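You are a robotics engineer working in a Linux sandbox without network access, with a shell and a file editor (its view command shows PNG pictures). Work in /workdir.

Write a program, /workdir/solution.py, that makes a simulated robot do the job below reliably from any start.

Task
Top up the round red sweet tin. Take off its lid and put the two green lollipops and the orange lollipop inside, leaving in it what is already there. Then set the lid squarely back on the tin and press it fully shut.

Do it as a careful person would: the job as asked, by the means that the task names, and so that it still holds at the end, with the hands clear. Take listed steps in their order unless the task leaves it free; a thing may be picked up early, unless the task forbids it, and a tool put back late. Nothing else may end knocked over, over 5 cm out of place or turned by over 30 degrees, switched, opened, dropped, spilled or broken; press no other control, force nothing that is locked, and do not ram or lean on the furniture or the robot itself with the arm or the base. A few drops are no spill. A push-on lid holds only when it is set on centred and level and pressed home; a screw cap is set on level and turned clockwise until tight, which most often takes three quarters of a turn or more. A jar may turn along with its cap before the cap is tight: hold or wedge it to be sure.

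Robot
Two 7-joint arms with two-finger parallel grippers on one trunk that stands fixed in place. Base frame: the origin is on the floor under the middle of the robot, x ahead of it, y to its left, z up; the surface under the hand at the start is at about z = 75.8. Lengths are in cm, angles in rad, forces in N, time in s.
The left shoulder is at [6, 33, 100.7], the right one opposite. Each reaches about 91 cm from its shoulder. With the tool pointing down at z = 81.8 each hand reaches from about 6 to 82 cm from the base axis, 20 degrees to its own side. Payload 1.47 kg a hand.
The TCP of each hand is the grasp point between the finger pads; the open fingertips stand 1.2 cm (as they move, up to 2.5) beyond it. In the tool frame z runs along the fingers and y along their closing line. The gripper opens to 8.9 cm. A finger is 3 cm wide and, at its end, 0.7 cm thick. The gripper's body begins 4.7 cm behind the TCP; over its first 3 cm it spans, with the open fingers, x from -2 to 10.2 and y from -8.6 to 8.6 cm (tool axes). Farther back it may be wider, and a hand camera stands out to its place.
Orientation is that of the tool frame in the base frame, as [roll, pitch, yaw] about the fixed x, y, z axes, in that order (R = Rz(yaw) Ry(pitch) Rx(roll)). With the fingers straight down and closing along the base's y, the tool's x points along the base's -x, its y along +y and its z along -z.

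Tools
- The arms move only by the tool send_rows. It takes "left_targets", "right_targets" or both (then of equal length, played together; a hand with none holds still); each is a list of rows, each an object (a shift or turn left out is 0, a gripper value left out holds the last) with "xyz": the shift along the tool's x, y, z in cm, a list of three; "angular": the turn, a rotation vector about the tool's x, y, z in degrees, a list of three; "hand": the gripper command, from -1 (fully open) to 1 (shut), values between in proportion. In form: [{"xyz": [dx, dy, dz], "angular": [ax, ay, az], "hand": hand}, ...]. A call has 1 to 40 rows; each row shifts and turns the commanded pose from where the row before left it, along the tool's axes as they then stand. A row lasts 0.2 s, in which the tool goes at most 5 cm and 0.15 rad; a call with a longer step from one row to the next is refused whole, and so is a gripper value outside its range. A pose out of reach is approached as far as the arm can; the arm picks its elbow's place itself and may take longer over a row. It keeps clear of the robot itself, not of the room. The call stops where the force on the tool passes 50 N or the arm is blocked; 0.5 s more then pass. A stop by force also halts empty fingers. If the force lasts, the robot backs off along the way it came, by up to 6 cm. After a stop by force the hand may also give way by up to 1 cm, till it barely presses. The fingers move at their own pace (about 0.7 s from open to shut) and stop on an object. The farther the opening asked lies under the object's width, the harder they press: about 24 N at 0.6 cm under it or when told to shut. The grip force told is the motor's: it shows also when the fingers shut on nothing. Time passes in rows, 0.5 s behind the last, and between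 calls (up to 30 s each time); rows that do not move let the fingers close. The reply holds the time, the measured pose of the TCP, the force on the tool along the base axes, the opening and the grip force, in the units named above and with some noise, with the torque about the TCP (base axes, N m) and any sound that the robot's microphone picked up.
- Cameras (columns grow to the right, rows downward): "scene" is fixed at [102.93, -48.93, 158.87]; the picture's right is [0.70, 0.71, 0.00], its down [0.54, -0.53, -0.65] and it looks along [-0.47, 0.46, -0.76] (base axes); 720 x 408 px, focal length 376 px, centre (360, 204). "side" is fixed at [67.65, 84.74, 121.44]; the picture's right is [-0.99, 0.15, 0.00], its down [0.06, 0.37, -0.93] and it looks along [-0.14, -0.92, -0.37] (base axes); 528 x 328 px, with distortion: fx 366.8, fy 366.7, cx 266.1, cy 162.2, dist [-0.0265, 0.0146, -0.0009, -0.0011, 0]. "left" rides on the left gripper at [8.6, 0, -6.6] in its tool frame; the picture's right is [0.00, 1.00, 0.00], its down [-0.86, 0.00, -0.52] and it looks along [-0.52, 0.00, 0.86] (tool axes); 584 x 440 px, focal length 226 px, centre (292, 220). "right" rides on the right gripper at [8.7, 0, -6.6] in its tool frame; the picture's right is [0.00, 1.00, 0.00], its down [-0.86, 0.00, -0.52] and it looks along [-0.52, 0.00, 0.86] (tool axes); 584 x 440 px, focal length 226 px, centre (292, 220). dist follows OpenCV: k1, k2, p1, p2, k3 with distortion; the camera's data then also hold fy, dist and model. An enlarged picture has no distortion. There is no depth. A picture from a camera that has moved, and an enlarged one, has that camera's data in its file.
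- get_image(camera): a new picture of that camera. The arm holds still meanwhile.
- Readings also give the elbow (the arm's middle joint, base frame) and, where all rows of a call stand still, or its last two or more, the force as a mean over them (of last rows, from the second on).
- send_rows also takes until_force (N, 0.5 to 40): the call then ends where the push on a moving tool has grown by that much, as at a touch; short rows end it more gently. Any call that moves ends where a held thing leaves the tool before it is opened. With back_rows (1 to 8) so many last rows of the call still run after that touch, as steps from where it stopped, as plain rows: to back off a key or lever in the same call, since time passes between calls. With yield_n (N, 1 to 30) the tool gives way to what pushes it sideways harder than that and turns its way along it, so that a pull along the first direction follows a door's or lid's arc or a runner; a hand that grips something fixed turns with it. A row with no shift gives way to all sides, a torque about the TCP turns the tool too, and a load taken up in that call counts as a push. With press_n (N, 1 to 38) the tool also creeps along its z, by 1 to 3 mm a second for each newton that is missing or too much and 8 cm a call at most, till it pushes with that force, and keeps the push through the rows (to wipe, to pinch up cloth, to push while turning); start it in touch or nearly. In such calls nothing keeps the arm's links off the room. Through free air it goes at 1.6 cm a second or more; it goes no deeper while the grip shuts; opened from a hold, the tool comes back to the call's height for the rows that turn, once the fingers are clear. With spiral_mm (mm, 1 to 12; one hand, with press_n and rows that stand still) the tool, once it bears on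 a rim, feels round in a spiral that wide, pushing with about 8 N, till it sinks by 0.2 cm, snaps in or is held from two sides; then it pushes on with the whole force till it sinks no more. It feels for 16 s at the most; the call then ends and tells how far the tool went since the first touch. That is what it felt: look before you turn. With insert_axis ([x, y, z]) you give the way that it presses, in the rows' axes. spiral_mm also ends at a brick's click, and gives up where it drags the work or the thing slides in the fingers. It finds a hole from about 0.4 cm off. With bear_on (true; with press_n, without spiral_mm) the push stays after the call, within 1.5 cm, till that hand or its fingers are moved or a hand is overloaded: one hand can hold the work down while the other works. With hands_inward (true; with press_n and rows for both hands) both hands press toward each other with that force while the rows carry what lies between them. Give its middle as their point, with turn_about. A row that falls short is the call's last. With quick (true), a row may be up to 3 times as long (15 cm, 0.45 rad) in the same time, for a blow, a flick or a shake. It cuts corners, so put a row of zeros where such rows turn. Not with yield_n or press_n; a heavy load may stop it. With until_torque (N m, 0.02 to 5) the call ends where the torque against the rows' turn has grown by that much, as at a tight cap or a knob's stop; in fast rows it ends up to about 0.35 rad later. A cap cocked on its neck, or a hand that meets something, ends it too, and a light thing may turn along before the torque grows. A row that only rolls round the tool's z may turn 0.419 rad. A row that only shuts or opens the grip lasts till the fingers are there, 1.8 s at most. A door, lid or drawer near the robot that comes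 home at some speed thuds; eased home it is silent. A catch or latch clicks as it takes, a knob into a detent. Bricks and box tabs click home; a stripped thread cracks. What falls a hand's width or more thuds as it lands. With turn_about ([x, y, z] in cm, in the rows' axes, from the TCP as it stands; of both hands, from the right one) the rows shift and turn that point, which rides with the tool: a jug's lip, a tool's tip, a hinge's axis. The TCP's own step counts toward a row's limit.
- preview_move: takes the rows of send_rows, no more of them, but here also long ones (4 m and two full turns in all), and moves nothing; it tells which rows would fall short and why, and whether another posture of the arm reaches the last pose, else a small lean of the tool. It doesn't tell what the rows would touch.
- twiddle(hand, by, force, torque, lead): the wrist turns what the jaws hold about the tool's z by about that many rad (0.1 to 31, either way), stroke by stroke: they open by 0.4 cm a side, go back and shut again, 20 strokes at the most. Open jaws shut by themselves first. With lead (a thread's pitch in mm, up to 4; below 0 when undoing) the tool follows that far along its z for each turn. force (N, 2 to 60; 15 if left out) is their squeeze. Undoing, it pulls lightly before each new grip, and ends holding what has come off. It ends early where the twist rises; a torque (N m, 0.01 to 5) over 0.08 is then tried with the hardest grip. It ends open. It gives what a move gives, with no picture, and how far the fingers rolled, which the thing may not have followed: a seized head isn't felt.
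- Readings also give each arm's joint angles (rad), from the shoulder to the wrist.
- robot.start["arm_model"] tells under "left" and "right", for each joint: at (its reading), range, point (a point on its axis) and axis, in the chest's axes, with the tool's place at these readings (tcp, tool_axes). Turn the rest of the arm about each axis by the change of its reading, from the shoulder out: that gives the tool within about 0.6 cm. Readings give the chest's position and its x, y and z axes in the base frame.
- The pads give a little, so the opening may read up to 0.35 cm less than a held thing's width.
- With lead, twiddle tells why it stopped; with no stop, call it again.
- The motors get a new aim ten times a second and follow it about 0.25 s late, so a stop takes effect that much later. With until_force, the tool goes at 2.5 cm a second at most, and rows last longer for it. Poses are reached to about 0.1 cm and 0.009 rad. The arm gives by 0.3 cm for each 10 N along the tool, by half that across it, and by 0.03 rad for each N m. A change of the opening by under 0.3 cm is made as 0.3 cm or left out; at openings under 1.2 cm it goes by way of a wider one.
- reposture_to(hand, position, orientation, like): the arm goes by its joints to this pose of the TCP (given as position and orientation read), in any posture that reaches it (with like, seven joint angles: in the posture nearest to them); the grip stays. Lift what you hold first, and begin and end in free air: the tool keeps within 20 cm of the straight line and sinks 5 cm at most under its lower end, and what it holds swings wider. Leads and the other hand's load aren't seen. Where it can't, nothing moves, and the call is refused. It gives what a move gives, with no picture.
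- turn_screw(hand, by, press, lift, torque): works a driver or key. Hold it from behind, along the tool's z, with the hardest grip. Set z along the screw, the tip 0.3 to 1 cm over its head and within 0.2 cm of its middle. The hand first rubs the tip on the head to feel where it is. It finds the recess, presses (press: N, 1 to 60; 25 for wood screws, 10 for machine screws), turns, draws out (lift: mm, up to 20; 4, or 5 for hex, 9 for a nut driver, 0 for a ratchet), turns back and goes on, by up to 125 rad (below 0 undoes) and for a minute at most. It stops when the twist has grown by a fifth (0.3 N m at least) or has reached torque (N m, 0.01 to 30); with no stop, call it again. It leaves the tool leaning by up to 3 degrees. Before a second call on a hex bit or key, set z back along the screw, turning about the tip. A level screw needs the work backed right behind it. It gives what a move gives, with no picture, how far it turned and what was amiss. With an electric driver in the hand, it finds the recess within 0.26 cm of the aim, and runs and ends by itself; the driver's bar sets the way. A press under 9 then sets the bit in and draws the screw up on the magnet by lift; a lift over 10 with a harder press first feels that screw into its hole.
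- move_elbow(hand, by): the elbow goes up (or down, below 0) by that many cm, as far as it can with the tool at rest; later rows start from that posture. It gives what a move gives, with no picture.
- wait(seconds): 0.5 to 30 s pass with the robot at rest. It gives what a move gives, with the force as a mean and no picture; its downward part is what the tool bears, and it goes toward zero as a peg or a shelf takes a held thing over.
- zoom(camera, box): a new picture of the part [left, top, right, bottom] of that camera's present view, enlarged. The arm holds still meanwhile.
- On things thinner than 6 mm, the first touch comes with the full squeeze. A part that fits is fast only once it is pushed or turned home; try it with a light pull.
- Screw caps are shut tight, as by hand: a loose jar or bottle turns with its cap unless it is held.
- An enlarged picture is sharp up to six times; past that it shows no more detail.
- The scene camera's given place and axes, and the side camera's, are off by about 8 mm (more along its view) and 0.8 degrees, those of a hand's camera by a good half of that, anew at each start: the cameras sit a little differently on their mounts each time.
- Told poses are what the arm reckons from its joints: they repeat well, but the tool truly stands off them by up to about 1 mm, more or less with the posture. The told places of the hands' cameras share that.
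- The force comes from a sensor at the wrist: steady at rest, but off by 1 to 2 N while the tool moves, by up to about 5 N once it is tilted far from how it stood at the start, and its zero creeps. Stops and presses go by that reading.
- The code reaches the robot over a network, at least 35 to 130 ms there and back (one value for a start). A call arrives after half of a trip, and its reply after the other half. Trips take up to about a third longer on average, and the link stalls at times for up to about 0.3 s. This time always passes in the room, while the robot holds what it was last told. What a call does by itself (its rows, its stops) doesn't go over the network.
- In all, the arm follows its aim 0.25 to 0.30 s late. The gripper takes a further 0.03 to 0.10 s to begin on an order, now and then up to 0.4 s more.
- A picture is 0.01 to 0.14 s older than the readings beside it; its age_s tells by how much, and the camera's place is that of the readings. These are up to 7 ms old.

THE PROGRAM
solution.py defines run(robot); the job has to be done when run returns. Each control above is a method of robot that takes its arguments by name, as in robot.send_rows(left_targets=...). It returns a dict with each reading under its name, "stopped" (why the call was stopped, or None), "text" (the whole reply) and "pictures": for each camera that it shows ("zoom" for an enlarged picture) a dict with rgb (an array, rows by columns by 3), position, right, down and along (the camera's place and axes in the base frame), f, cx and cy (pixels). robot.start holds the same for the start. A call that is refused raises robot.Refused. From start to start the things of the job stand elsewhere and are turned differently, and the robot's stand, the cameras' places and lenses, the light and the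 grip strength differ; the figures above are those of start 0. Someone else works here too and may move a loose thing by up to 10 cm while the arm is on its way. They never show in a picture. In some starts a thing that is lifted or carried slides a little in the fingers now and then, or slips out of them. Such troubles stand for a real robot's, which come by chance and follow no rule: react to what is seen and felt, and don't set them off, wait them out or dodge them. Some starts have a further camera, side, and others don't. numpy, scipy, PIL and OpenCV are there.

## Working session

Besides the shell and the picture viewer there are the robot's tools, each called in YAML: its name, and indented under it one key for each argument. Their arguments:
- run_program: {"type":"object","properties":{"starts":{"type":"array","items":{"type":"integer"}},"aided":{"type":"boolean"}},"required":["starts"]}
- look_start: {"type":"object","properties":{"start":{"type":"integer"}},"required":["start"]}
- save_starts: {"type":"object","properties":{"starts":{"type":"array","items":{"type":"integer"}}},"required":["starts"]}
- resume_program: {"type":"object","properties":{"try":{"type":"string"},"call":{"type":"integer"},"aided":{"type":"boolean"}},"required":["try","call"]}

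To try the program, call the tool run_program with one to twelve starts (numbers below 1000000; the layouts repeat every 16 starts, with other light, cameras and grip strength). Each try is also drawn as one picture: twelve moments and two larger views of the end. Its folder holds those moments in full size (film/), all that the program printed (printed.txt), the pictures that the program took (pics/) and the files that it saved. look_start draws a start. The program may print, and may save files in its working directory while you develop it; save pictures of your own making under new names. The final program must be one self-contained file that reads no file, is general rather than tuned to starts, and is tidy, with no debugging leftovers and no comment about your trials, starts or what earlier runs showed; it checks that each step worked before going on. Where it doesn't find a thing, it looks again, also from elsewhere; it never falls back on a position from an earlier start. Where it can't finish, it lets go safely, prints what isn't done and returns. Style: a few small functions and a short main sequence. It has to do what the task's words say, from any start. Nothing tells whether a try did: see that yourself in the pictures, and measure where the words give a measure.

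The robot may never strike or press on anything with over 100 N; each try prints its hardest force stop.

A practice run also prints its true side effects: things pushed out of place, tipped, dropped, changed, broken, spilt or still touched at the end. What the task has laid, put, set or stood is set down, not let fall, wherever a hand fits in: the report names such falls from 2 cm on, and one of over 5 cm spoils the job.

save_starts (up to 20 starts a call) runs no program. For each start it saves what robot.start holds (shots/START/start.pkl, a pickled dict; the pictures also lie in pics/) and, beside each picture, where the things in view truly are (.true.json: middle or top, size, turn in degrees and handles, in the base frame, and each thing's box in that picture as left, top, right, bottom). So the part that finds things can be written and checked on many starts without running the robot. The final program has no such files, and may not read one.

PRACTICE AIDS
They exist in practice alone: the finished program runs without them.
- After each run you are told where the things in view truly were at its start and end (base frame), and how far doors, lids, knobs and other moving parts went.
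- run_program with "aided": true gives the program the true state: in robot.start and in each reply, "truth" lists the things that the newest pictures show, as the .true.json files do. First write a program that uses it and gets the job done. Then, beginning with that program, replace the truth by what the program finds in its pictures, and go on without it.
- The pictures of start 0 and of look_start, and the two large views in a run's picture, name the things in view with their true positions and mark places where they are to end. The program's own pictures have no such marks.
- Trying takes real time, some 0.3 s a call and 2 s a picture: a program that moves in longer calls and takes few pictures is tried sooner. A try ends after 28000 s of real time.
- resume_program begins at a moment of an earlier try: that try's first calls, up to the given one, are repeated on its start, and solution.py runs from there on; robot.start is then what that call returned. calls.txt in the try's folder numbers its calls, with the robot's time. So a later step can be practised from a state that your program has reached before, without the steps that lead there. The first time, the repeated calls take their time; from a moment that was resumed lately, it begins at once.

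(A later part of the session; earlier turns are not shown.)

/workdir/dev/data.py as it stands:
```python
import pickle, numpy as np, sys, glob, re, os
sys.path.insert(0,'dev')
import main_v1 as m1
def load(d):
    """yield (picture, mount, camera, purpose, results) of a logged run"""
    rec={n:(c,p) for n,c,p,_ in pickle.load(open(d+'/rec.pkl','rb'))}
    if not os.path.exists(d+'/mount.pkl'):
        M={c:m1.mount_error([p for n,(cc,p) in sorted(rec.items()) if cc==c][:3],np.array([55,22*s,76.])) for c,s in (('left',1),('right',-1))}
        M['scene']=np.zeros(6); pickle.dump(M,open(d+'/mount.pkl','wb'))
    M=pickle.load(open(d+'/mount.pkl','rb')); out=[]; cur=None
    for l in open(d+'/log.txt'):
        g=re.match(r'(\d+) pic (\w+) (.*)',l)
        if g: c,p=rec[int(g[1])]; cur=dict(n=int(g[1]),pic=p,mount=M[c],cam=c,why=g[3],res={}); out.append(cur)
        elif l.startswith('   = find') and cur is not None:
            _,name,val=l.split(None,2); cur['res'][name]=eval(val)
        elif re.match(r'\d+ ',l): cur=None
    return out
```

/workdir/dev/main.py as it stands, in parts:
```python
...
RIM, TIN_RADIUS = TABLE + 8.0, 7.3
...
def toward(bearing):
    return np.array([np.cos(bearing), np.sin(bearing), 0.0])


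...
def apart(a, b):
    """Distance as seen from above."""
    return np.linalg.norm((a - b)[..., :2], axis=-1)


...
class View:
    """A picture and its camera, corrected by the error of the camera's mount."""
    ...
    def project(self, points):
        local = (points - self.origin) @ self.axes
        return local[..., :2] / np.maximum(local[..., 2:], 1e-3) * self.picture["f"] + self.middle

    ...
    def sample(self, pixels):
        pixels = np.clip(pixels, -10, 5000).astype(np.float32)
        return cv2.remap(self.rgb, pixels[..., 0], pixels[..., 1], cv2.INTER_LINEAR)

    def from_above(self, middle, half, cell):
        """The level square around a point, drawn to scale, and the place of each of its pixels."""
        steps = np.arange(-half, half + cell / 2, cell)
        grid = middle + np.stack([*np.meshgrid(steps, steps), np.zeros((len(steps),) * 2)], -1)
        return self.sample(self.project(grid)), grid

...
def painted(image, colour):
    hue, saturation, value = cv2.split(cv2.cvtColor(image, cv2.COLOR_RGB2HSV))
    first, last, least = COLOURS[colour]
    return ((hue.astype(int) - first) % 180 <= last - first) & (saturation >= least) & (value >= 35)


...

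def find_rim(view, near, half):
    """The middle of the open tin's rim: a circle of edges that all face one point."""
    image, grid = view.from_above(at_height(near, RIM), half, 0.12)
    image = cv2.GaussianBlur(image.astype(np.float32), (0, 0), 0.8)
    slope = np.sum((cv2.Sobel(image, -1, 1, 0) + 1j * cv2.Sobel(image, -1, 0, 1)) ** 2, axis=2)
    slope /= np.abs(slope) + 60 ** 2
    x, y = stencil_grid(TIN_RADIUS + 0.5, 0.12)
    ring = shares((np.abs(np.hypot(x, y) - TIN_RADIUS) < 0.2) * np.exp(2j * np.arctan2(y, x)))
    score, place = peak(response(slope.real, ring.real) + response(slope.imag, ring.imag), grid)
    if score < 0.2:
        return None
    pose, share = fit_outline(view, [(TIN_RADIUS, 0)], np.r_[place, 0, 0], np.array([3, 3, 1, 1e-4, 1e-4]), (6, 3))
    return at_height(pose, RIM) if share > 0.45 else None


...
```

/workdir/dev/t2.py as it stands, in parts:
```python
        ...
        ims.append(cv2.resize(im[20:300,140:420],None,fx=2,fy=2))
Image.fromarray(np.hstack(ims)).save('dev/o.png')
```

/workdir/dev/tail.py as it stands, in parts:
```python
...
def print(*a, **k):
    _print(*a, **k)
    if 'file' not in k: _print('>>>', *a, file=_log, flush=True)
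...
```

run_program:
  starts: [41290,42250,43210,44170,41935,42895,43855,42567,43527,43200,44169,44652]

```text
start 41290: the program ran to its end; ended at 1039 s after 574 calls; force stops 0; side effects: none; picture: runs/024_start41290/film.png
truly, at the start (base frame, cm): sweet tin middle [63.0, -5.0, 80.0], turned -90.0 degrees; lollipop middle [63.9, 11.8, 76.4], turned 30.0 degrees; lollipop middle [79.4, 23.7, 76.4], turned -166.0 degrees; lollipop middle [49.1, -4.7, 76.4], turned -62.0 degrees; lid middle [63.0, -5.0, 84.8], turned -90.0 degrees
truly, at the end (base frame, cm): sweet tin middle [63.0, -5.0, 80.0], turned -90.0 degrees; lollipop middle [62.8, -5.3, 81.6], turned -167.0 degrees; lollipop middle [62.5, -4.8, 80.8], turned -176.0 degrees; lollipop middle [63.0, -1.0, 81.2], turned -90.0 degrees; lid middle [70.6, 15.5, 78.2], turned -90.0 degrees; lollipop gift pack middle [47.2, -75.8, 90.0], turned -5.0 degrees
Setback: the lollipop was missed
Setback: injected: the held thing left the tool
Setback: no loose orange lollipop was found
Setback: no loose orange lollipop was found
Setback: no loose orange lollipop was found
Setback: stopped in row 7 (left hand): the held thing left the tool; the commanded pose is now the measured one
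Setback: no loose orange lollipop was found
Setback: no loose orange lollipop was found
Setback: no loose orange lollipop was found
Setback: no loose orange lollipop was found
Setback: no loose orange lollipop was found
Setback: the lid is out of reach
Setback: the lid is out of reach
Setback: the lid is out of reach
Setback: the lid is out of reach
Setback: the lid is out of reach
Setback: the lid is out of reach
Setback: the lid is out of reach
Setback: the lid is out of reach
Setback: the lid is out of reach
Setback: the lid is out of reach
Not done: one orange lollipop is not in the tin; the lid is not pressed shut

start 42250: the program ran to its end; ended at 381 s after 237 calls; force stops 0; side effects: none; picture: runs/024_start42250/film.png
truly, at the start (base frame, cm): sweet tin middle [63.0, -5.0, 80.0], turned -90.0 degrees; lollipop middle [63.9, 11.8, 76.4], turned 30.0 degrees; lollipop middle [79.4, 23.7, 76.4], turned -166.0 degrees; lollipop middle [49.1, -4.7, 76.4], turned -62.0 degrees; lid middle [63.0, -5.0, 84.8], turned -90.0 degrees
truly, at the end (base frame, cm): sweet tin middle [63.0, -4.9, 80.0], turned -90.0 degrees; lollipop middle [62.8, -4.9, 80.7], turned -177.0 degrees; lollipop middle [62.8, -5.1, 81.5], turned -175.0 degrees; lollipop middle [59.8, -4.6, 82.0], turned -113.0 degrees; lid middle [63.0, -4.9, 84.8], turned -90.0 degrees; lollipop gift pack middle [47.2, -75.8, 90.0], turned -5.0 degrees
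Setback: stopped in row 5 (left hand): the held thing left the tool; the commanded pose is now the measured one
Setback: stopped in row 6 (left hand): the held thing left the tool; the commanded pose is now the measured one
Setback: the lollipop did not slide to where it can be gripped
Setback: stopped in row 5 (left hand): the held thing left the tool; the commanded pose is now the measured one
Setback: injected: the held thing left the tool
Done: the lollipops are in and the lid is shut.

start 43210: the program ran to its end; ended at 858 s after 578 calls; force stops 0; side effects: none; picture: runs/024_start43210/film.png
truly, at the start (base frame, cm): sweet tin middle [63.0, -5.0, 80.0], turned -90.0 degrees; lollipop middle [63.9, 11.8, 76.4], turned 30.0 degrees; lollipop middle [79.4, 23.7, 76.4], turned -166.0 degrees; lollipop middle [49.1, -4.7, 76.4], turned -62.0 degrees; lid middle [63.0, -5.0, 84.8], turned -90.0 degrees
truly, at the end (base frame, cm): sweet tin middle [61.8, -5.4, 80.0], turned -89.0 degrees; lollipop middle [61.6, -5.4, 80.8], turned -176.0 degrees; tin top [61.8, -5.4, 76.4], turned -89.0 degrees; lollipop middle [61.6, -5.5, 81.6], turned -177.0 degrees; lollipop middle [56.7, -7.4, 83.8], turned -154.0 degrees; lid middle [53.1, -21.6, 78.2], turned -84.0 degrees; lollipop middle [61.9, -4.2, 80.0], turned 141.0 degrees; lollipop middle [62.1, -6.9, 79.2], turned -134.0 degrees; lollipop gift pack middle [47.2, -75.8, 90.0], turned -5.0 degrees
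Setback: stopped in row 7 (left hand): the held thing left the tool; the commanded pose is now the measured one
Setback: stopped in row 9 (left hand): the held thing left the tool; the commanded pose is now the measured one
Setback: the lollipop was missed
Setback: injected: the held thing left the tool
Setback: the lid did not slip over the rim
Setback: the lid did not slip over the rim
Setback: the lid did not slip over the rim
Setback: the lid did not slip over the rim
Setback: the lid did not slip over the rim
Setback: the lid did not slip over the rim
Setback: the lid did not slip over the rim
Setback: the lid did not slip over the rim
Setback: the lid did not snap home
Setback: stopped in row 5 (right hand): the held thing left the tool; the commanded pose is now the measured one
Not done: the lid is not pressed shut

start 44170: the program ran to its end; ended at 782 s after 524 calls; force stops 0; side effects: none; picture: runs/024_start44170/film.png
truly, at the start (base frame, cm): sweet tin middle [63.0, -5.0, 80.0], turned -90.0 degrees; lollipop middle [63.9, 11.8, 76.4], turned 30.0 degrees; lollipop middle [79.4, 23.7, 76.4], turned -166.0 degrees; lollipop middle [49.1, -4.7, 76.4], turned -62.0 degrees; lid middle [63.0, -5.0, 84.8], turned -90.0 degrees
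truly, at the end (base frame, cm): sweet tin middle [61.7, -5.7, 80.0], turned -89.0 degrees; lollipop middle [61.5, -6.0, 80.8], turned -176.0 degrees; lollipop middle [61.6, -5.3, 81.7], turned -174.0 degrees; lollipop middle [58.3, -4.6, 82.2], turned -123.0 degrees; lid middle [54.9, -20.6, 78.2], turned -90.0 degrees; lollipop middle [61.8, -4.4, 79.9], turned 141.0 degrees; lollipop middle [62.0, -7.2, 79.2], turned -134.0 degrees; lollipop gift pack middle [47.2, -75.8, 90.0], turned -5.0 degrees
Setback: injected: the held thing left the tool
Setback: the lid did not slip over the rim
Setback: the lid did not slip over the rim
Setback: the lid did not slip over the rim
Setback: the lid did not slip over the rim
Setback: the lid did not slip over the rim
Setback: the lid did not slip over the rim
Setback: the lid did not slip over the rim
Setback: the lid did not slip over the rim
Setback: the lid did not slip over the rim
Setback: the lid did not slip over the rim
Not done: the lid is not pressed shut

start 41935: the program ran to its end; ended at 907 s after 517 calls; force stops 0; side effects: none; picture: runs/024_start41935/film.png
truly, at the start (base frame, cm): sweet tin middle [58.0, 5.0, 80.0], turned -90.0 degrees; lollipop middle [61.4, 42.3, 76.4], turned -170.0 degrees; lollipop middle [69.2, 26.8, 76.4], turned -114.0 degrees; lollipop middle [42.3, -17.2, 76.4], turned 19.0 degrees; lid middle [58.0, 5.0, 84.8], turned -90.0 degrees
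truly, at the end (base frame, cm): sweet tin middle [58.0, 5.0, 80.0], turned -90.0 degrees; lollipop middle [57.6, 5.5, 81.6], turned 175.0 degrees; lollipop middle [58.2, 5.3, 80.8], turned -168.0 degrees; lollipop middle [56.5, 1.6, 81.0], turned 145.0 degrees; lollipop gift pack middle [42.2, -65.8, 90.0], turned -5.0 degrees; lollipop gift pack middle [42.2, -65.5, 86.0], turned 180.0 degrees; lollipop gift pack middle [42.2, -65.1, 82.0], turned -10.0 degrees; lollipop gift pack middle [69.2, -61.0, 98.0], turned 10.0 degrees; lid middle [58.0, 5.0, 84.8], turned -91.0 degrees; lollipop gift pack middle [69.2, -61.5, 94.0], turned 178.0 degrees; lollipop gift pack middle [42.2, -65.0, 78.0], turned 180.0 degrees; lollipop gift pack middle [69.2, -62.4, 90.0], turned 5.0 degrees; lollipop middle [58.4, 6.5, 80.0], turned 136.0 degrees; lollipop middle [58.2, 3.7, 79.2], turned -140.0 degrees; lollipop middle [57.8, 5.7, 78.4], turned 160.0 degrees; lollipop gift pack middle [69.2, -62.7, 86.0], turned -170.0 degrees
Setback: the lollipop was missed
Setback: injected: the held thing left the tool
Setback: no loose orange lollipop was found
Setback: no loose orange lollipop was found
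Setback: no loose orange lollipop was found
Setback: no loose orange lollipop was found
Setback: no loose orange lollipop was found
Setback: no loose orange lollipop was found
Setback: no loose orange lollipop was found
Setback: no loose orange lollipop was found
Setback: no loose orange lollipop was found
Not done: one orange lollipop is not in the tin

start 42895: the program ran to its end; ended at 679 s after 435 calls; force stops 0; side effects: none; picture: runs/024_start42895/film.png
truly, at the start (base frame, cm): sweet tin middle [58.0, 5.0, 80.0], turned -90.0 degrees; lollipop middle [61.4, 42.3, 76.4], turned -170.0 degrees; lollipop middle [69.2, 26.8, 76.4], turned -114.0 degrees; lollipop middle [42.3, -17.2, 76.4], turned 19.0 degrees; lid middle [58.0, 5.0, 84.8], turned -90.0 degrees
truly, at the end (base frame, cm): sweet tin middle [57.5, 5.5, 80.0], turned -89.0 degrees; lollipop middle [57.0, 6.1, 81.6], turned 176.0 degrees; tin top [57.5, 5.5, 76.4], turned -89.0 degrees; lollipop middle [57.4, 5.9, 80.8], turned -160.0 degrees; lollipop middle [56.3, 2.4, 80.9], turned 139.0 degrees; lollipop gift pack middle [42.2, -65.8, 90.0], turned -5.0 degrees; lollipop gift pack middle [42.2, -65.5, 86.0], turned 180.0 degrees; lid middle [57.5, 5.5, 84.8], turned -96.0 degrees; lollipop gift pack middle [69.2, -61.0, 98.0], turned 10.0 degrees; lollipop gift pack middle [42.2, -65.1, 82.0], turned -10.0 degrees; lollipop gift pack middle [69.2, -61.5, 94.0], turned 178.0 degrees; lollipop gift pack middle [42.2, -65.0, 78.0], turned 180.0 degrees; lollipop middle [57.7, 7.0, 80.0], turned 139.0 degrees; lollipop gift pack middle [69.2, -62.4, 90.0], turned 5.0 degrees; lollipop middle [57.3, 6.2, 78.4], turned 161.0 degrees; lollipop middle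 [57.3, 4.6, 77.6], turned -154.0 degrees
Setback: injected: the held thing left the tool
Setback: stopped in row 7 (left hand): the held thing left the tool; the commanded pose is now the measured one
Setback: the lid did not slip over the rim
Setback: the lid did not slip over the rim
Setback: stopped in row 7 (left hand): the held thing left the tool; the commanded pose is now the measured one
Setback: the lid did not snap home
Setback: the lid did not slip over the rim
Setback: the lid did not slip over the rim
Setback: stopped in row 6 (left hand): the held thing left the tool; the commanded pose is now the measured one
Done: the lollipops are in and the lid is shut.

start 43855: the program ran to its end; ended at 863 s after 532 calls; force stops 0; side effects: none; picture: runs/024_start43855/film.png
truly, at the start (base frame, cm): sweet tin middle [58.0, 5.0, 80.0], turned -90.0 degrees; lollipop middle [61.4, 42.3, 76.4], turned -170.0 degrees; lollipop middle [69.2, 26.8, 76.4], turned -114.0 degrees; lollipop middle [42.3, -17.2, 76.4], turned 19.0 degrees; lid middle [58.0, 5.0, 84.8], turned -90.0 degrees
truly, at the end (base frame, cm): sweet tin middle [58.0, 4.9, 80.0], turned -90.0 degrees; lollipop middle [57.4, 5.6, 81.7], turned 141.0 degrees; lollipop middle [58.0, 5.3, 80.8], turned 172.0 degrees; lollipop middle [55.1, 2.5, 80.8], turned 128.0 degrees; lollipop gift pack middle [42.2, -65.8, 90.0], turned -5.0 degrees; lollipop gift pack middle [42.2, -65.5, 86.0], turned -180.0 degrees; lollipop gift pack middle [42.2, -65.1, 82.0], turned -10.0 degrees; lid middle [58.0, 4.9, 84.8], turned -91.0 degrees; lollipop gift pack middle [42.2, -65.0, 78.0], turned 180.0 degrees; lollipop middle [59.0, 6.4, 80.0], turned 112.0 degrees;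 lollipop middle [57.7, 4.1, 79.2], turned -166.0 degrees; lollipop middle [57.8, 5.7, 78.4], turned 160.0 degrees; lollipop middle [57.8, 4.1, 77.6], turned -155.0 degrees; lollipop middle [57.6, 5.0, 76.8], turned -180.0 degrees
Setback: injected: the held thing left the tool
Setback: no loose orange lollipop was found
Setback: no loose orange lollipop was found
Setback: no loose orange lollipop was found
Setback: no loose orange lollipop was found
Setback: no loose orange lollipop was found
Setback: no loose orange lollipop was found
Setback: no loose orange lollipop was found
Setback: no loose orange lollipop was found
Setback: no loose orange lollipop was found
Setback: the lid did not slip over the rim
Not done: one orange lollipop is not in the tin

start 42567: the program ran to its end; ended at 860 s after 512 calls; force stops 0; side effects: none; picture: runs/024_start42567/film.png
truly, at the start (base frame, cm): sweet tin middle [58.0, 5.0, 80.0], turned -90.0 degrees; lollipop middle [41.5, 15.4, 76.4], turned -176.0 degrees; lollipop middle [71.3, 28.1, 76.4], turned 156.0 degrees; lollipop middle [47.1, -23.4, 76.4], turned -48.0 degrees; lid middle [58.0, 5.0, 84.8], turned -90.0 degrees
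truly, at the end (base frame, cm): sweet tin middle [58.0, 5.0, 80.0], turned -90.0 degrees; lollipop middle [57.9, 5.2, 80.8], turned -178.0 degrees; lollipop middle [58.0, 6.3, 81.6], turned 168.0 degrees; lollipop middle [56.7, 1.2, 81.1], turned 156.0 degrees; lollipop gift pack middle [42.2, -65.8, 90.0], turned -5.0 degrees; lollipop gift pack middle [42.2, -65.5, 86.0], turned 180.0 degrees; lollipop gift pack middle [42.2, -65.1, 82.0], turned -10.0 degrees; lollipop gift pack middle [69.2, -61.0, 98.0], turned 10.0 degrees; lid middle [58.0, 5.0, 84.8], turned -89.0 degrees; lollipop gift pack middle [69.2, -61.5, 94.0], turned 178.0 degrees; lollipop gift pack middle [42.2, -65.0, 78.0], turned 180.0 degrees; lollipop gift pack middle [69.2, -62.4, 90.0], turned 5.0 degrees; lollipop middle [58.2, 6.4, 80.0], turned 141.0 degrees; lollipop gift pack middle [69.2, -62.7, 86.0], turned -170.0 degrees
Setback: the lollipop was missed
Setback: injected: the held thing left the tool
Setback: no loose orange lollipop was found
Setback: no loose orange lollipop was found
Setback: no loose orange lollipop was found
Setback: no loose orange lollipop was found
Setback: no loose orange lollipop was found
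Setback: no loose orange lollipop was found
Setback: no loose orange lollipop was found
Setback: no loose orange lollipop was found
Setback: no loose orange lollipop was found
Not done: one orange lollipop is not in the tin

start 43527: the program ran to its end; ended at 432 s after 287 calls; force stops 0; side effects: none; picture: runs/024_start43527/film.png
truly, at the start (base frame, cm): sweet tin middle [58.0, 5.0, 80.0], turned -90.0 degrees; lollipop middle [41.5, 15.4, 76.4], turned -176.0 degrees; lollipop middle [71.3, 28.1, 76.4], turned 156.0 degrees; lollipop middle [47.1, -23.4, 76.4], turned -48.0 degrees; lid middle [58.0, 5.0, 84.8], turned -90.0 degrees
truly, at the end (base frame, cm): sweet tin middle [57.8, 5.0, 80.0], turned -90.0 degrees; lollipop middle [57.6, 4.9, 80.7], turned -178.0 degrees; lollipop middle [57.5, 5.1, 81.5], turned 178.0 degrees; lollipop middle [56.6, 1.5, 81.1], turned 149.0 degrees; lollipop gift pack middle [42.2, -65.8, 90.0], turned -5.0 degrees; lollipop gift pack middle [42.2, -65.5, 86.0], turned 180.0 degrees; lollipop gift pack middle [42.2, -65.1, 82.0], turned -10.0 degrees; lollipop gift pack middle [69.2, -61.0, 98.0], turned 10.0 degrees; lid middle [57.8, 5.0, 84.8], turned -89.0 degrees; lollipop gift pack middle [69.2, -61.5, 94.0], turned 178.0 degrees; lollipop gift pack middle [42.2, -65.0, 78.0], turned 180.0 degrees; lollipop gift pack middle [69.2, -62.4, 90.0], turned 5.0 degrees; lollipop middle [58.1, 6.5, 80.0], turned 138.0 degrees; lollipop middle [57.6, 5.7, 78.4], turned 160.0 degrees; lollipop gift pack middle [69.2, -62.7, 86.0], turned -170.0 degrees
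Setback: injected: the held thing left the tool
Setback: the lid did not slip over the rim
Setback: the lid did not slip over the rim
Setback: the lid did not slip over the rim
Done: the lollipops are in and the lid is shut.

start 43200: the program ran to its end; ended at 291 s after 172 calls; force stops 0; side effects: none; picture: runs/024_start43200/film.png
truly, at the start (base frame, cm): sweet tin middle [63.0, -5.0, 80.0], turned -90.0 degrees; lollipop middle [60.1, 31.2, 76.4], turned 169.0 degrees; lollipop middle [77.9, 24.7, 76.4], turned 154.0 degrees; lollipop middle [73.8, -32.1, 76.4], turned -22.0 degrees; lid middle [63.0, -5.0, 84.8], turned -90.0 degrees
truly, at the end (base frame, cm): sweet tin middle [63.0, -5.0, 80.0], turned -90.0 degrees; lollipop middle [62.7, -5.3, 80.8], turned -176.0 degrees; tin top [63.0, -5.0, 76.4], turned -90.0 degrees; lollipop middle [62.7, -4.9, 81.6], turned 178.0 degrees; lollipop middle [63.0, -7.6, 82.0], turned -155.0 degrees; lid middle [63.0, -5.0, 84.8], turned -90.0 degrees; lollipop gift pack middle [47.2, -75.8, 90.0], turned -5.0 degrees
Setback: the lollipop was missed
Setback: injected: the held thing left the tool
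Done: the lollipops are in and the lid is shut.

start 44169: the program ran to its end; ended at 567 s after 354 calls; force stops 0; side effects: none; picture: runs/024_start44169/film.png
truly, at the start (base frame, cm): sweet tin middle [58.0, 5.0, 80.0], turned -90.0 degrees; lollipop middle [49.6, 28.0, 76.4], turned -178.0 degrees; lollipop middle [65.7, 35.0, 76.4], turned 2.0 degrees; lollipop middle [49.6, -34.5, 76.4], turned 73.0 degrees; lid middle [58.0, 5.0, 84.8], turned -90.0 degrees
truly, at the end (base frame, cm): sweet tin middle [57.7, 5.1, 80.0], turned -90.0 degrees; lollipop middle [57.3, 5.5, 80.8], turned -179.0 degrees; lollipop middle [57.8, 6.1, 81.6], turned -168.0 degrees; lollipop middle [56.6, 2.0, 81.0], turned 138.0 degrees; lollipop gift pack middle [42.2, -65.8, 90.0], turned -5.0 degrees; lollipop gift pack middle [42.2, -65.5, 86.0], turned 180.0 degrees; lollipop gift pack middle [69.2, -61.0, 98.0], turned 10.0 degrees; lollipop gift pack middle [42.2, -65.1, 82.0], turned -10.0 degrees; lid middle [57.7, 5.1, 84.8], turned -91.0 degrees; lollipop gift pack middle [69.2, -61.5, 94.0], turned 178.0 degrees; lollipop gift pack middle [42.2, -65.0, 78.0], turned 180.0 degrees; lollipop gift pack middle [69.2, -62.4, 90.0], turned 5.0 degrees; lollipop middle [57.9, 6.6, 80.0], turned 139.0 degrees; lollipop middle [57.5, 5.8, 78.4], turned 160.0 degrees; lollipop gift pack middle [69.2, -62.7, 86.0], turned -170.0 degrees
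Setback: the lollipop was missed
Setback: injected: the held thing left the tool
Setback: the lid did not slip over the rim
Setback: the lid did not slip over the rim
Setback: the lid did not slip over the rim
Setback: the lid did not slip over the rim
Done: the lollipops are in and the lid is shut.

start 44652: the program ran to its end; ended at 364 s after 209 calls; force stops 0; side effects: none; picture: runs/024_start44652/film.png
truly, at the start (base frame, cm): sweet tin middle [58.0, 0.0, 80.0], turned -90.0 degrees; lollipop middle [58.3, 15.0, 76.4], turned -35.0 degrees; lollipop middle [70.8, 37.4, 76.4], turned 167.0 degrees; lollipop middle [45.0, -34.8, 76.4], turned -27.0 degrees; lid middle [58.0, 0.0, 84.8], turned -90.0 degrees
truly, at the end (base frame, cm): sweet tin middle [58.0, 0.0, 80.0], turned -90.0 degrees; lollipop middle [58.0, 0.2, 80.8], turned -177.0 degrees; tin top [58.0, 0.0, 76.4], turned -90.0 degrees; lollipop middle [57.6, -0.1, 81.6], turned -177.0 degrees; lollipop middle [58.0, 0.2, 82.4], turned 168.0 degrees; lollipop gift pack middle [42.2, -70.8, 90.0], turned -5.0 degrees; lollipop gift pack middle [42.2, -70.5, 86.0], turned 180.0 degrees; lollipop gift pack middle [69.2, -66.0, 98.0], turned 10.0 degrees; lollipop gift pack middle [42.2, -70.1, 82.0], turned -10.0 degrees; lid middle [58.0, 0.0, 84.8], turned -89.0 degrees; lollipop gift pack middle [69.2, -66.5, 94.0], turned 178.0 degrees
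Setback: the lollipop was missed
Setback: stopped in row 6 (left hand): the held thing left the tool; the commanded pose is now the measured one
Setback: injected: the held thing left the tool
Done: the lollipops are in and the lid is shut.
```

```bash
cd /workdir; cat > dev/show3.py <<'EOF'
"""first centred picture into the tin after the injected drop (or the last one), cropped"""
import sys; sys.path.insert(0,'dev')
from data import *; import main as m, cv2; from PIL import Image
ims=[]
for a in sys.argv[2:]:
    d='runs/%s_start%s'%(sys.argv[1],a.rstrip('L')); txt=open(d+'/log.txt').read()
    n0=int(re.search(r'inject drop.*\n(\d+)',txt)[1])
    R=[r for r in load(d) if r['n']>n0 and r['res'].get('find_rim')]
    r=R[-1] if a.endswith('L') else R[0]; v=m.View(r['pic'],r['mount']); c=v.project(np.array(r['res']['find_rim'])).astype(int)
    im=cv2.resize(cv2.getRectSubPix(v.rgb,(240,240),tuple(map(float,c))),(360,360),interpolation=cv2.INTER_CUBIC)
    cv2.putText(im,'%s:%d'%(a,r['n']),(4,18),0,0.6,(255,255,0),2); ims.append(im)
while len(ims)%4: ims.append(ims[0]*0)
Image.fromarray(np.vstack([np.hstack(ims[i:i+4]) for i in range(0,len(ims),4)])).save('dev/o.png')
EOF
python3 dev/show3.py 024 41290 42250 43210 44170 41935 42895 43855 42567 43527 43200 44169 43210L; grep -h "left the tool" runs/02[234]*/log.txt | grep -v Setback | cut -c1-85
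```

```text
137 _g<hold_over_tin r [70.65, -26.59, 87.3] Fz 0.0 w 0.0 stopped in row 5 (right han
62 _g<pick_up l [73.97, 11.67, 86.82] Fz -0.3 w 0.0 stopped in row 6 (left hand): the
129 _g<pick_up r [47.06, -39.92, 87.18] Fz -0.3 w 0.81 stopped in row 6 (right hand):
96 _g<lay_in_tin r [60.46, -8.33, 87.2] Fz -0.6 w 0.0 stopped in row 14 (right hand):
182 _g<lift_lid r [47.07, -24.18, 88.82] Fz -0.6 w 0.0 stopped in row 5 (right hand):
275 _g<lift_lid l [53.77, 11.47, 83.51] Fz 0.4 w 0.0 stopped in row 7 (left hand): th
74 _g<pick_up l [80.76, 23.82, 84.7] Fz 0.1 w 0.0 stopped in row 5 (left hand): the h
87 _g<pick_up l [80.54, 23.77, 87.61] Fz -0.2 w 3.32 stopped in row 6 (left hand): th
134 _g<lay_in_tin l [77.31, 17.18, 87.65] Fz 0.1 w 0.0 stopped in row 5 (left hand): 
137 _g<lift_lid l [46.9, 24.1, 83.61] Fz 0.1 w 0.0 stopped in row 7 (left hand): the 
238 _g<lift_lid l [47.35, 24.12, 83.59] Fz -0.1 w 0.0 stopped in row 7 (left hand): t
393 _g<lift_lid l [48.57, 21.82, 90.17] Fz 0.0 w 0.0 stopped in row 6 (left hand): th
74 _g<pick_up l [80.63, 24.02, 87.36] Fz 0.4 w 0.0 stopped in row 7 (left hand): the 
89 _g<lay_in_tin l [70.17, 5.76, 87.63] Fz 0.2 w 0.0 stopped in row 9 (left hand): th
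574 _g<lift_lid r [53.44, -21.46, 91.32] Fz 0.6 w 0.0 stopped in row 5 (right hand): 
67 _g<pick_up l [53.14, 19.45, 87.19] Fz -0.4 w 0.0 stopped in row 6 (left hand): the
```

View /workdir/dev/o.png

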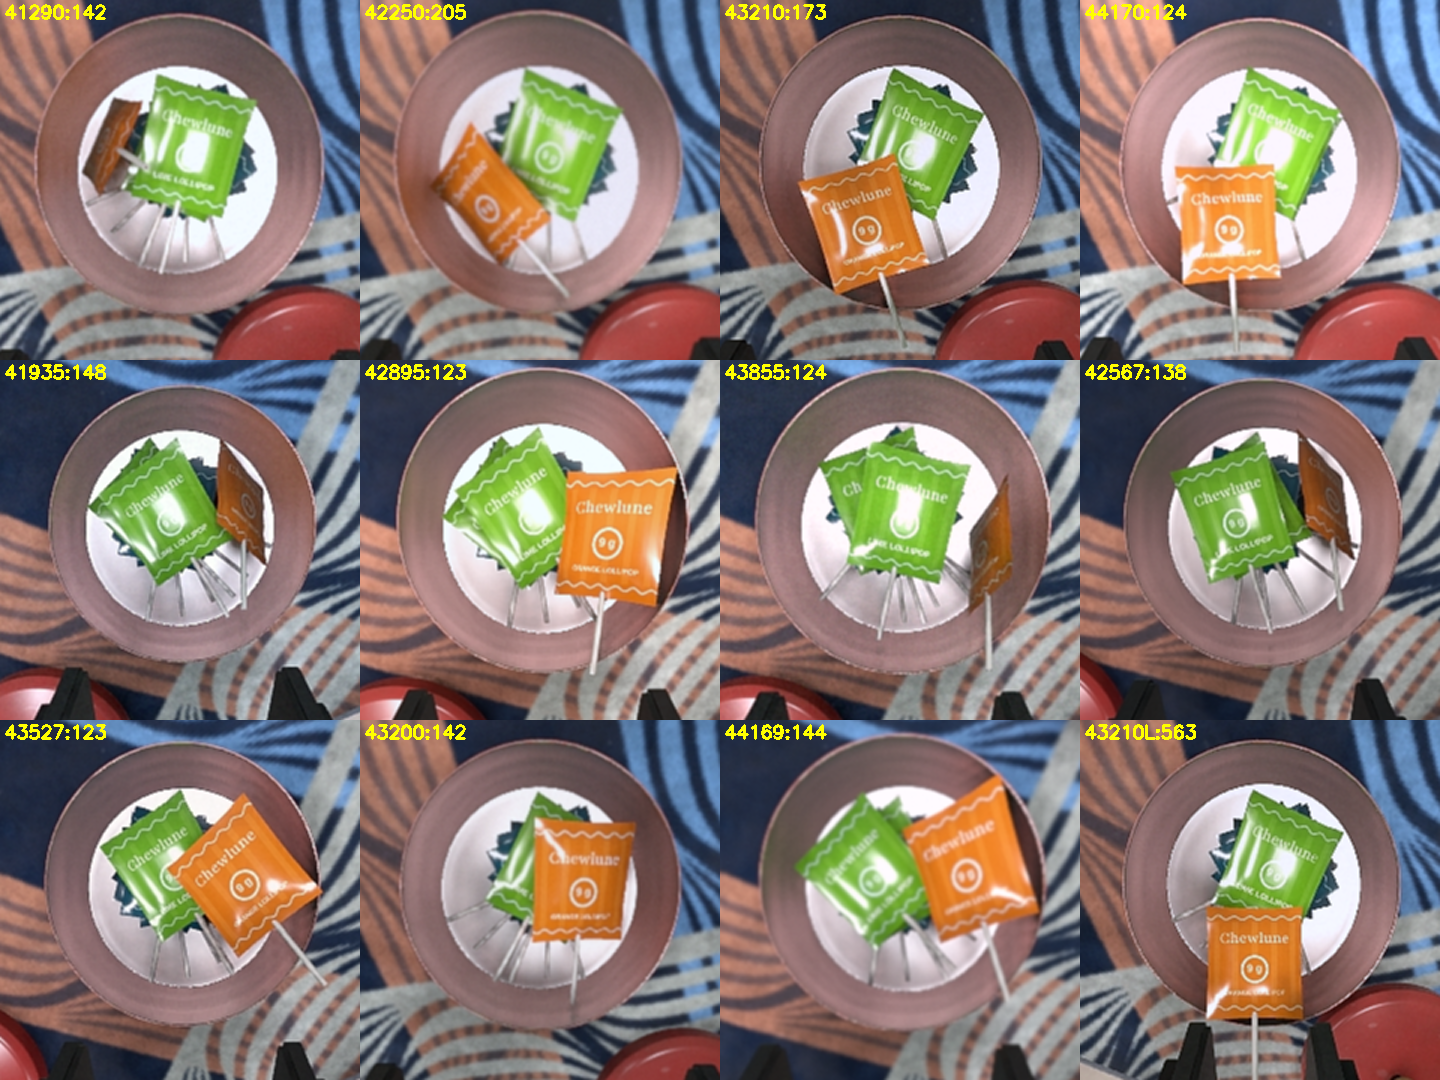

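```bash
cd /workdir; cat > dev/t3.py <<'EOF'
import sys; sys.path.insert(0,'dev')
from data import *; from main import *
import re
def meas(v,tin):
    ring = tin + np.multiply.outer(TIN_RADIUS - np.array([0.35,0.45,0.55]), np.array([toward(t) for t in np.radians(np.arange(360))]))
    col = v.sample(v.project(ring)); white=col.min(axis=2).mean(axis=0)
    ridge=white/np.maximum(np.roll(white,4),np.roll(white,-4))
    wr=(painted(col,'green')|painted(col,'orange')).all(axis=0).sum()
    im,grid=v.from_above(tin,TIN_RADIUS,0.1); ins=apart(grid,tin)<TIN_RADIUS
    return round(ridge.max(),2),int(ridge.argmax()),int(wr),[round((painted(im,c)&ins).sum()*0.01,1) for c in ('green','orange')]
nat=[]
for d in sorted(glob.glob('runs/0[12][1345]_*')):
    if not os.path.exists(d+'/rec.pkl'): continue
    txt=open(d+'/log.txt').read().replace('Lid','')
    g=re.search(r'inject drop.*\n(\d+)',txt); n0=int(g[1]) if g and '024' in d else 1e9
    k=0; prev=None
    for r in load(d):
        if not r['res'].get('find_rim'): continue
        m=meas(View(r['pic'],r['mount']),np.array(r['res']['find_rim']))
        if r['n']>n0:
            if prev is None or abs(m[0]-prev[0])>0.15 or abs(m[3][1]-prev[3][1])>2: print(d[5:],r['n'],m); prev=m
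        else: nat.append((m,d[5:],r['n']))
print(len(nat)); nat.sort(key=lambda x:-x[0][0]); print(nat[:5]); print([x for x in nat if x[0][2]][:5])
print('green areas',np.unique(np.round([x[0][3][0] for x in nat]),return_counts=True)); print('orange',np.unique(np.round([x[0][3][1] for x in nat]),return_counts=True))
EOF
sed -i "s/cur\['res'\]\[name\]=eval(val)/cur['res'][name]=eval(val)/" dev/data.py; time python3 dev/t3.py
```

```text
024_start41290 142 (np.float64(1.05), 324, 0, [np.float64(22.6), np.float64(3.3)])
024_start41935 148 (np.float64(1.04), 162, 0, [np.float64(24.4), np.float64(6.1)])
024_start42250 205 (np.float64(1.03), 207, 0, [np.float64(19.4), np.float64(16.4)])
024_start42567 138 (np.float64(1.03), 84, 0, [np.float64(27.2), np.float64(5.5)])
024_start42895 123 (np.float64(1.8), 266, 4, [np.float64(21.2), np.float64(25.9)])
024_start42895 184 (np.float64(2.27), 263, 11, [np.float64(21.2), np.float64(25.4)])
024_start42895 228 (np.float64(2.81), 215, 11, [np.float64(21.7), np.float64(25.7)])
024_start42895 301 (np.float64(3.21), 214, 10, [np.float64(22.2), np.float64(26.0)])
024_start42895 345 (np.float64(1.74), 259, 11, [np.float64(22.4), np.float64(26.1)])
024_start42895 382 (np.float64(2.46), 216, 12, [np.float64(22.2), np.float64(25.8)])
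024_start42895 399 (np.float64(2.67), 216, 12, [np.float64(22.5), np.float64(25.9)])
024_start43200 142 (np.float64(1.04), 207, 0, [np.float64(6.2), np.float64(22.4)])
024_start43210 173 (np.float64(5.46), 173, 6, [np.float64(18.4), np.float64(27.0)])
024_start43210 177 (np.float64(4.33), 173, 5, [np.float64(18.1), np.float64(26.9)])
024_start43210 216 (np.float64(4.58), 200, 7, [np.float64(17.9), np.float64(27.4)])
024_start43210 253 (np.float64(5.6), 199, 9, [np.float64(18.1), np.float64(27.2)])
024_start43210 299 (np.float64(6.28), 199, 6, [np.float64(17.6), np.float64(28.0)])
024_start43210 336 (np.float64(7.04), 199, 9, [np.float64(18.2), np.float64(27.5)])
024_start43210 375 (np.float64(8.65), 200, 7, [np.float64(17.8), np.float64(27.2)])
024_start43210 421 (np.float64(6.54), 200, 7, [np.float64(17.6), np.float64(27.2)])
024_start43210 460 (np.float64(6.76), 201, 8, [np.float64(17.7), np.float64(27.6)])
024_start43210 503 (np.float64(7.02), 201, 9, [np.float64(17.6), np.float64(28.2)])
024_start43210 563 (np.float64(11.19), 202, 20, [np.float64(18.4), np.float64(28.5)])
024_start43527 123 (np.float64(4.92), 248, 5, [np.float64(16.1), np.float64(27.7)])
024_start43527 127 (np.float64(5.29), 248, 4, [np.float64(15.8), np.float64(27.5)])
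024_start43527 170 (np.float64(4.62), 247, 3, [np.float64(15.3), np.float64(27.1)])
024_start43527 211 (np.float64(3.58), 246, 2, [np.float64(14.7), np.float64(27.1)])
024_start43527 261 (np.float64(1.03), 145, 0, [np.float64(21.1), np.float64(4.8)])
024_start43855 124 (np.float64(1.73), 196, 0, [np.float64(28.0), np.float64(5.8)])
024_start43855 505 (np.float64(1.88), 182, 0, [np.float64(28.6), np.float64(0.5)])
024_start44169 144 (np.float64(3.18), 243, 13, [np.float64(21.9), np.float64(24.9)])
024_start44169 238 (np.float64(2.86), 236, 17, [np.float64(23.0), np.float64(24.9)])
024_start44169 324 (np.float64(1.04), 103, 0, [np.float64(26.1), np.float64(5.7)])
024_start44170 124 (np.float64(4.24), 192, 4, [np.float64(16.4), np.float64(22.8)])
024_start44170 128 (np.float64(4.0), 192, 4, [np.float64(16.8), np.float64(24.0)])
024_start44170 167 (np.float64(4.77), 167, 6, [np.float64(16.1), np.float64(23.3)])
024_start44170 246 (np.float64(4.55), 193, 8, [np.float64(16.6), np.float64(24.8)])
024_start44170 283 (np.float64(4.26), 193, 7, [np.float64(16.4), np.float64(24.8)])
024_start44170 322 (np.float64(3.95), 192, 0, [np.float64(15.5), np.float64(23.9)])
024_start44170 407 (np.float64(3.43), 192, 0, [np.float64(15.6), np.float64(23.1)])
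024_start44170 446 (np.float64(4.28), 193, 0, [np.float64(15.9), np.float64(23.6)])
024_start44170 486 (np.float64(3.73), 193, 0, [np.float64(15.8), np.float64(23.1)])
024_start44652 179 (np.float64(1.03), 269, 0, [np.float64(2.2), np.float64(18.0)])
373
[((np.float64(8.43), 233, 0, [np.float64(4.8), np.float64(36.7)]), '015_start51', 108), ((np.float64(5.54), 183, 0, [np.float64(50.4), np.float64(0.0)]), '013_start32', 71), ((np.float64(4.76), 184, 0, [np.float64(45.1), np.float64(0.0)]), '015_start45', 67), ((np.float64(4.66), 3, 3, [np.float64(7.2), np.float64(42.6)]), '013_start34', 109), ((np.float64(4.6), 230, 0, [np.float64(50.0), np.float64(0.0)]), '015_start44', 77)]
[((np.float64(4.66), 3, 3, [np.float64(7.2), np.float64(42.6)]), '013_start34', 109), ((np.float64(4.46), 17, 4, [np.float64(7.5), np.float64(44.6)]), '013_start18', 107), ((np.float64(4.28), 123, 11, [np.float64(51.5), np.float64(0.1)]), '011_start0', 81), ((np.float64(3.88), 229, 4, [np.float64(51.1), np.float64(0.0)]), '011_start0', 79), ((np.float64(3.5), 0, 2, [np.float64(12.8), np.float64(44.8)]), '015_start42', 111)]
green areas (array([ 0.,  1.,  2.,  3.,  4.,  5.,  6.,  7.,  8.,  9., 10., 11., 12.,
       13., 14., 15., 18., 19., 20., 21., 22., 23., 24., 25., 26., 27.,
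       29., 30., 41., 42., 43., 44., 45., 46., 47., 48., 49., 50., 51.,
       52., 53., 54., 55., 56., 57., 58., 60.]), array([93, 11, 37, 13, 11,  6,  2,  1,  7,  2,  5,  2,  5,  2,  3,  1,  1,
       11, 32, 24, 18, 13,  6, 10,  3,  1,  1,  2,  1,  5,  2,  5,  2,  5,
        2,  1,  4,  3,  3,  4,  2,  1,  2,  5,  1,  1,  1]))
orange (array([ 0.,  1.,  2.,  3., 17., 18., 19., 20., 21., 22., 23., 24., 37.,
       38., 40., 41., 42., 43., 44., 45.]), array([231,   5,   1,   1,   3,   3,   4,  10,  30,  40,   8,   8,   3,
         1,   6,   5,   4,   5,   3,   2]))
real	0m16.453s
user	0m13.970s
sys	0m3.045s
```

```bash
cd /workdir; sed -i "s#'runs/0\[12\]\[1345\]_\*'#'runs/02[134]_*'#; s/if not r\['res'\].get('find_rim'): continue/if not r['res'].get('find_rim') or 'look_into' not in r['why']: continue/; s/^            if prev is None or.*/            pass/" dev/t3.py; echo "print([x[1:] for x in nat if 0.3<x[0][3][1]<9], [x[1:] for x in nat if 0.3<x[0][3][0]<9 and x[0][3][1]<9])" >> dev/t3.py; python3 dev/t3.py | sed 's/np.float64//g';  python3 dev/show3.py 024 43855L 44169L 42895L 44170L
```

```text
165
[(((1.14), 321, 0, [(0.0), (0.0)]), '023_start20966', 57), (((1.1), 197, 0, [(3.1), (23.6)]), '021_start325', 227), (((1.1), 196, 0, [(3.1), (23.8)]), '021_start325', 243), (((1.1), 349, 0, [(24.8), (0.0)]), '023_start20966', 98), (((1.1), 326, 0, [(1.8), (20.4)]), '023_start20966', 123)]
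[(((1.04), 0, 3, [(13.9), (21.9)]), '021_start56', 109), (((1.03), 170, 3, [(13.9), (21.7)]), '021_start56', 105)]
green areas (array([ 0.,  1.,  2.,  3.,  4., 12., 14., 18., 19., 20., 21., 22., 23.,
       24., 25., 26., 29., 30.]), array([52,  7, 17,  6,  7,  2,  2,  1,  5, 21, 15,  9,  6,  4,  8,  1,  1,
        1]))
orange (array([ 0., 17., 18., 19., 20., 21., 22., 23., 24.]), array([108,   3,   3,   3,   4,  12,  22,   4,   6]))
[] []
```

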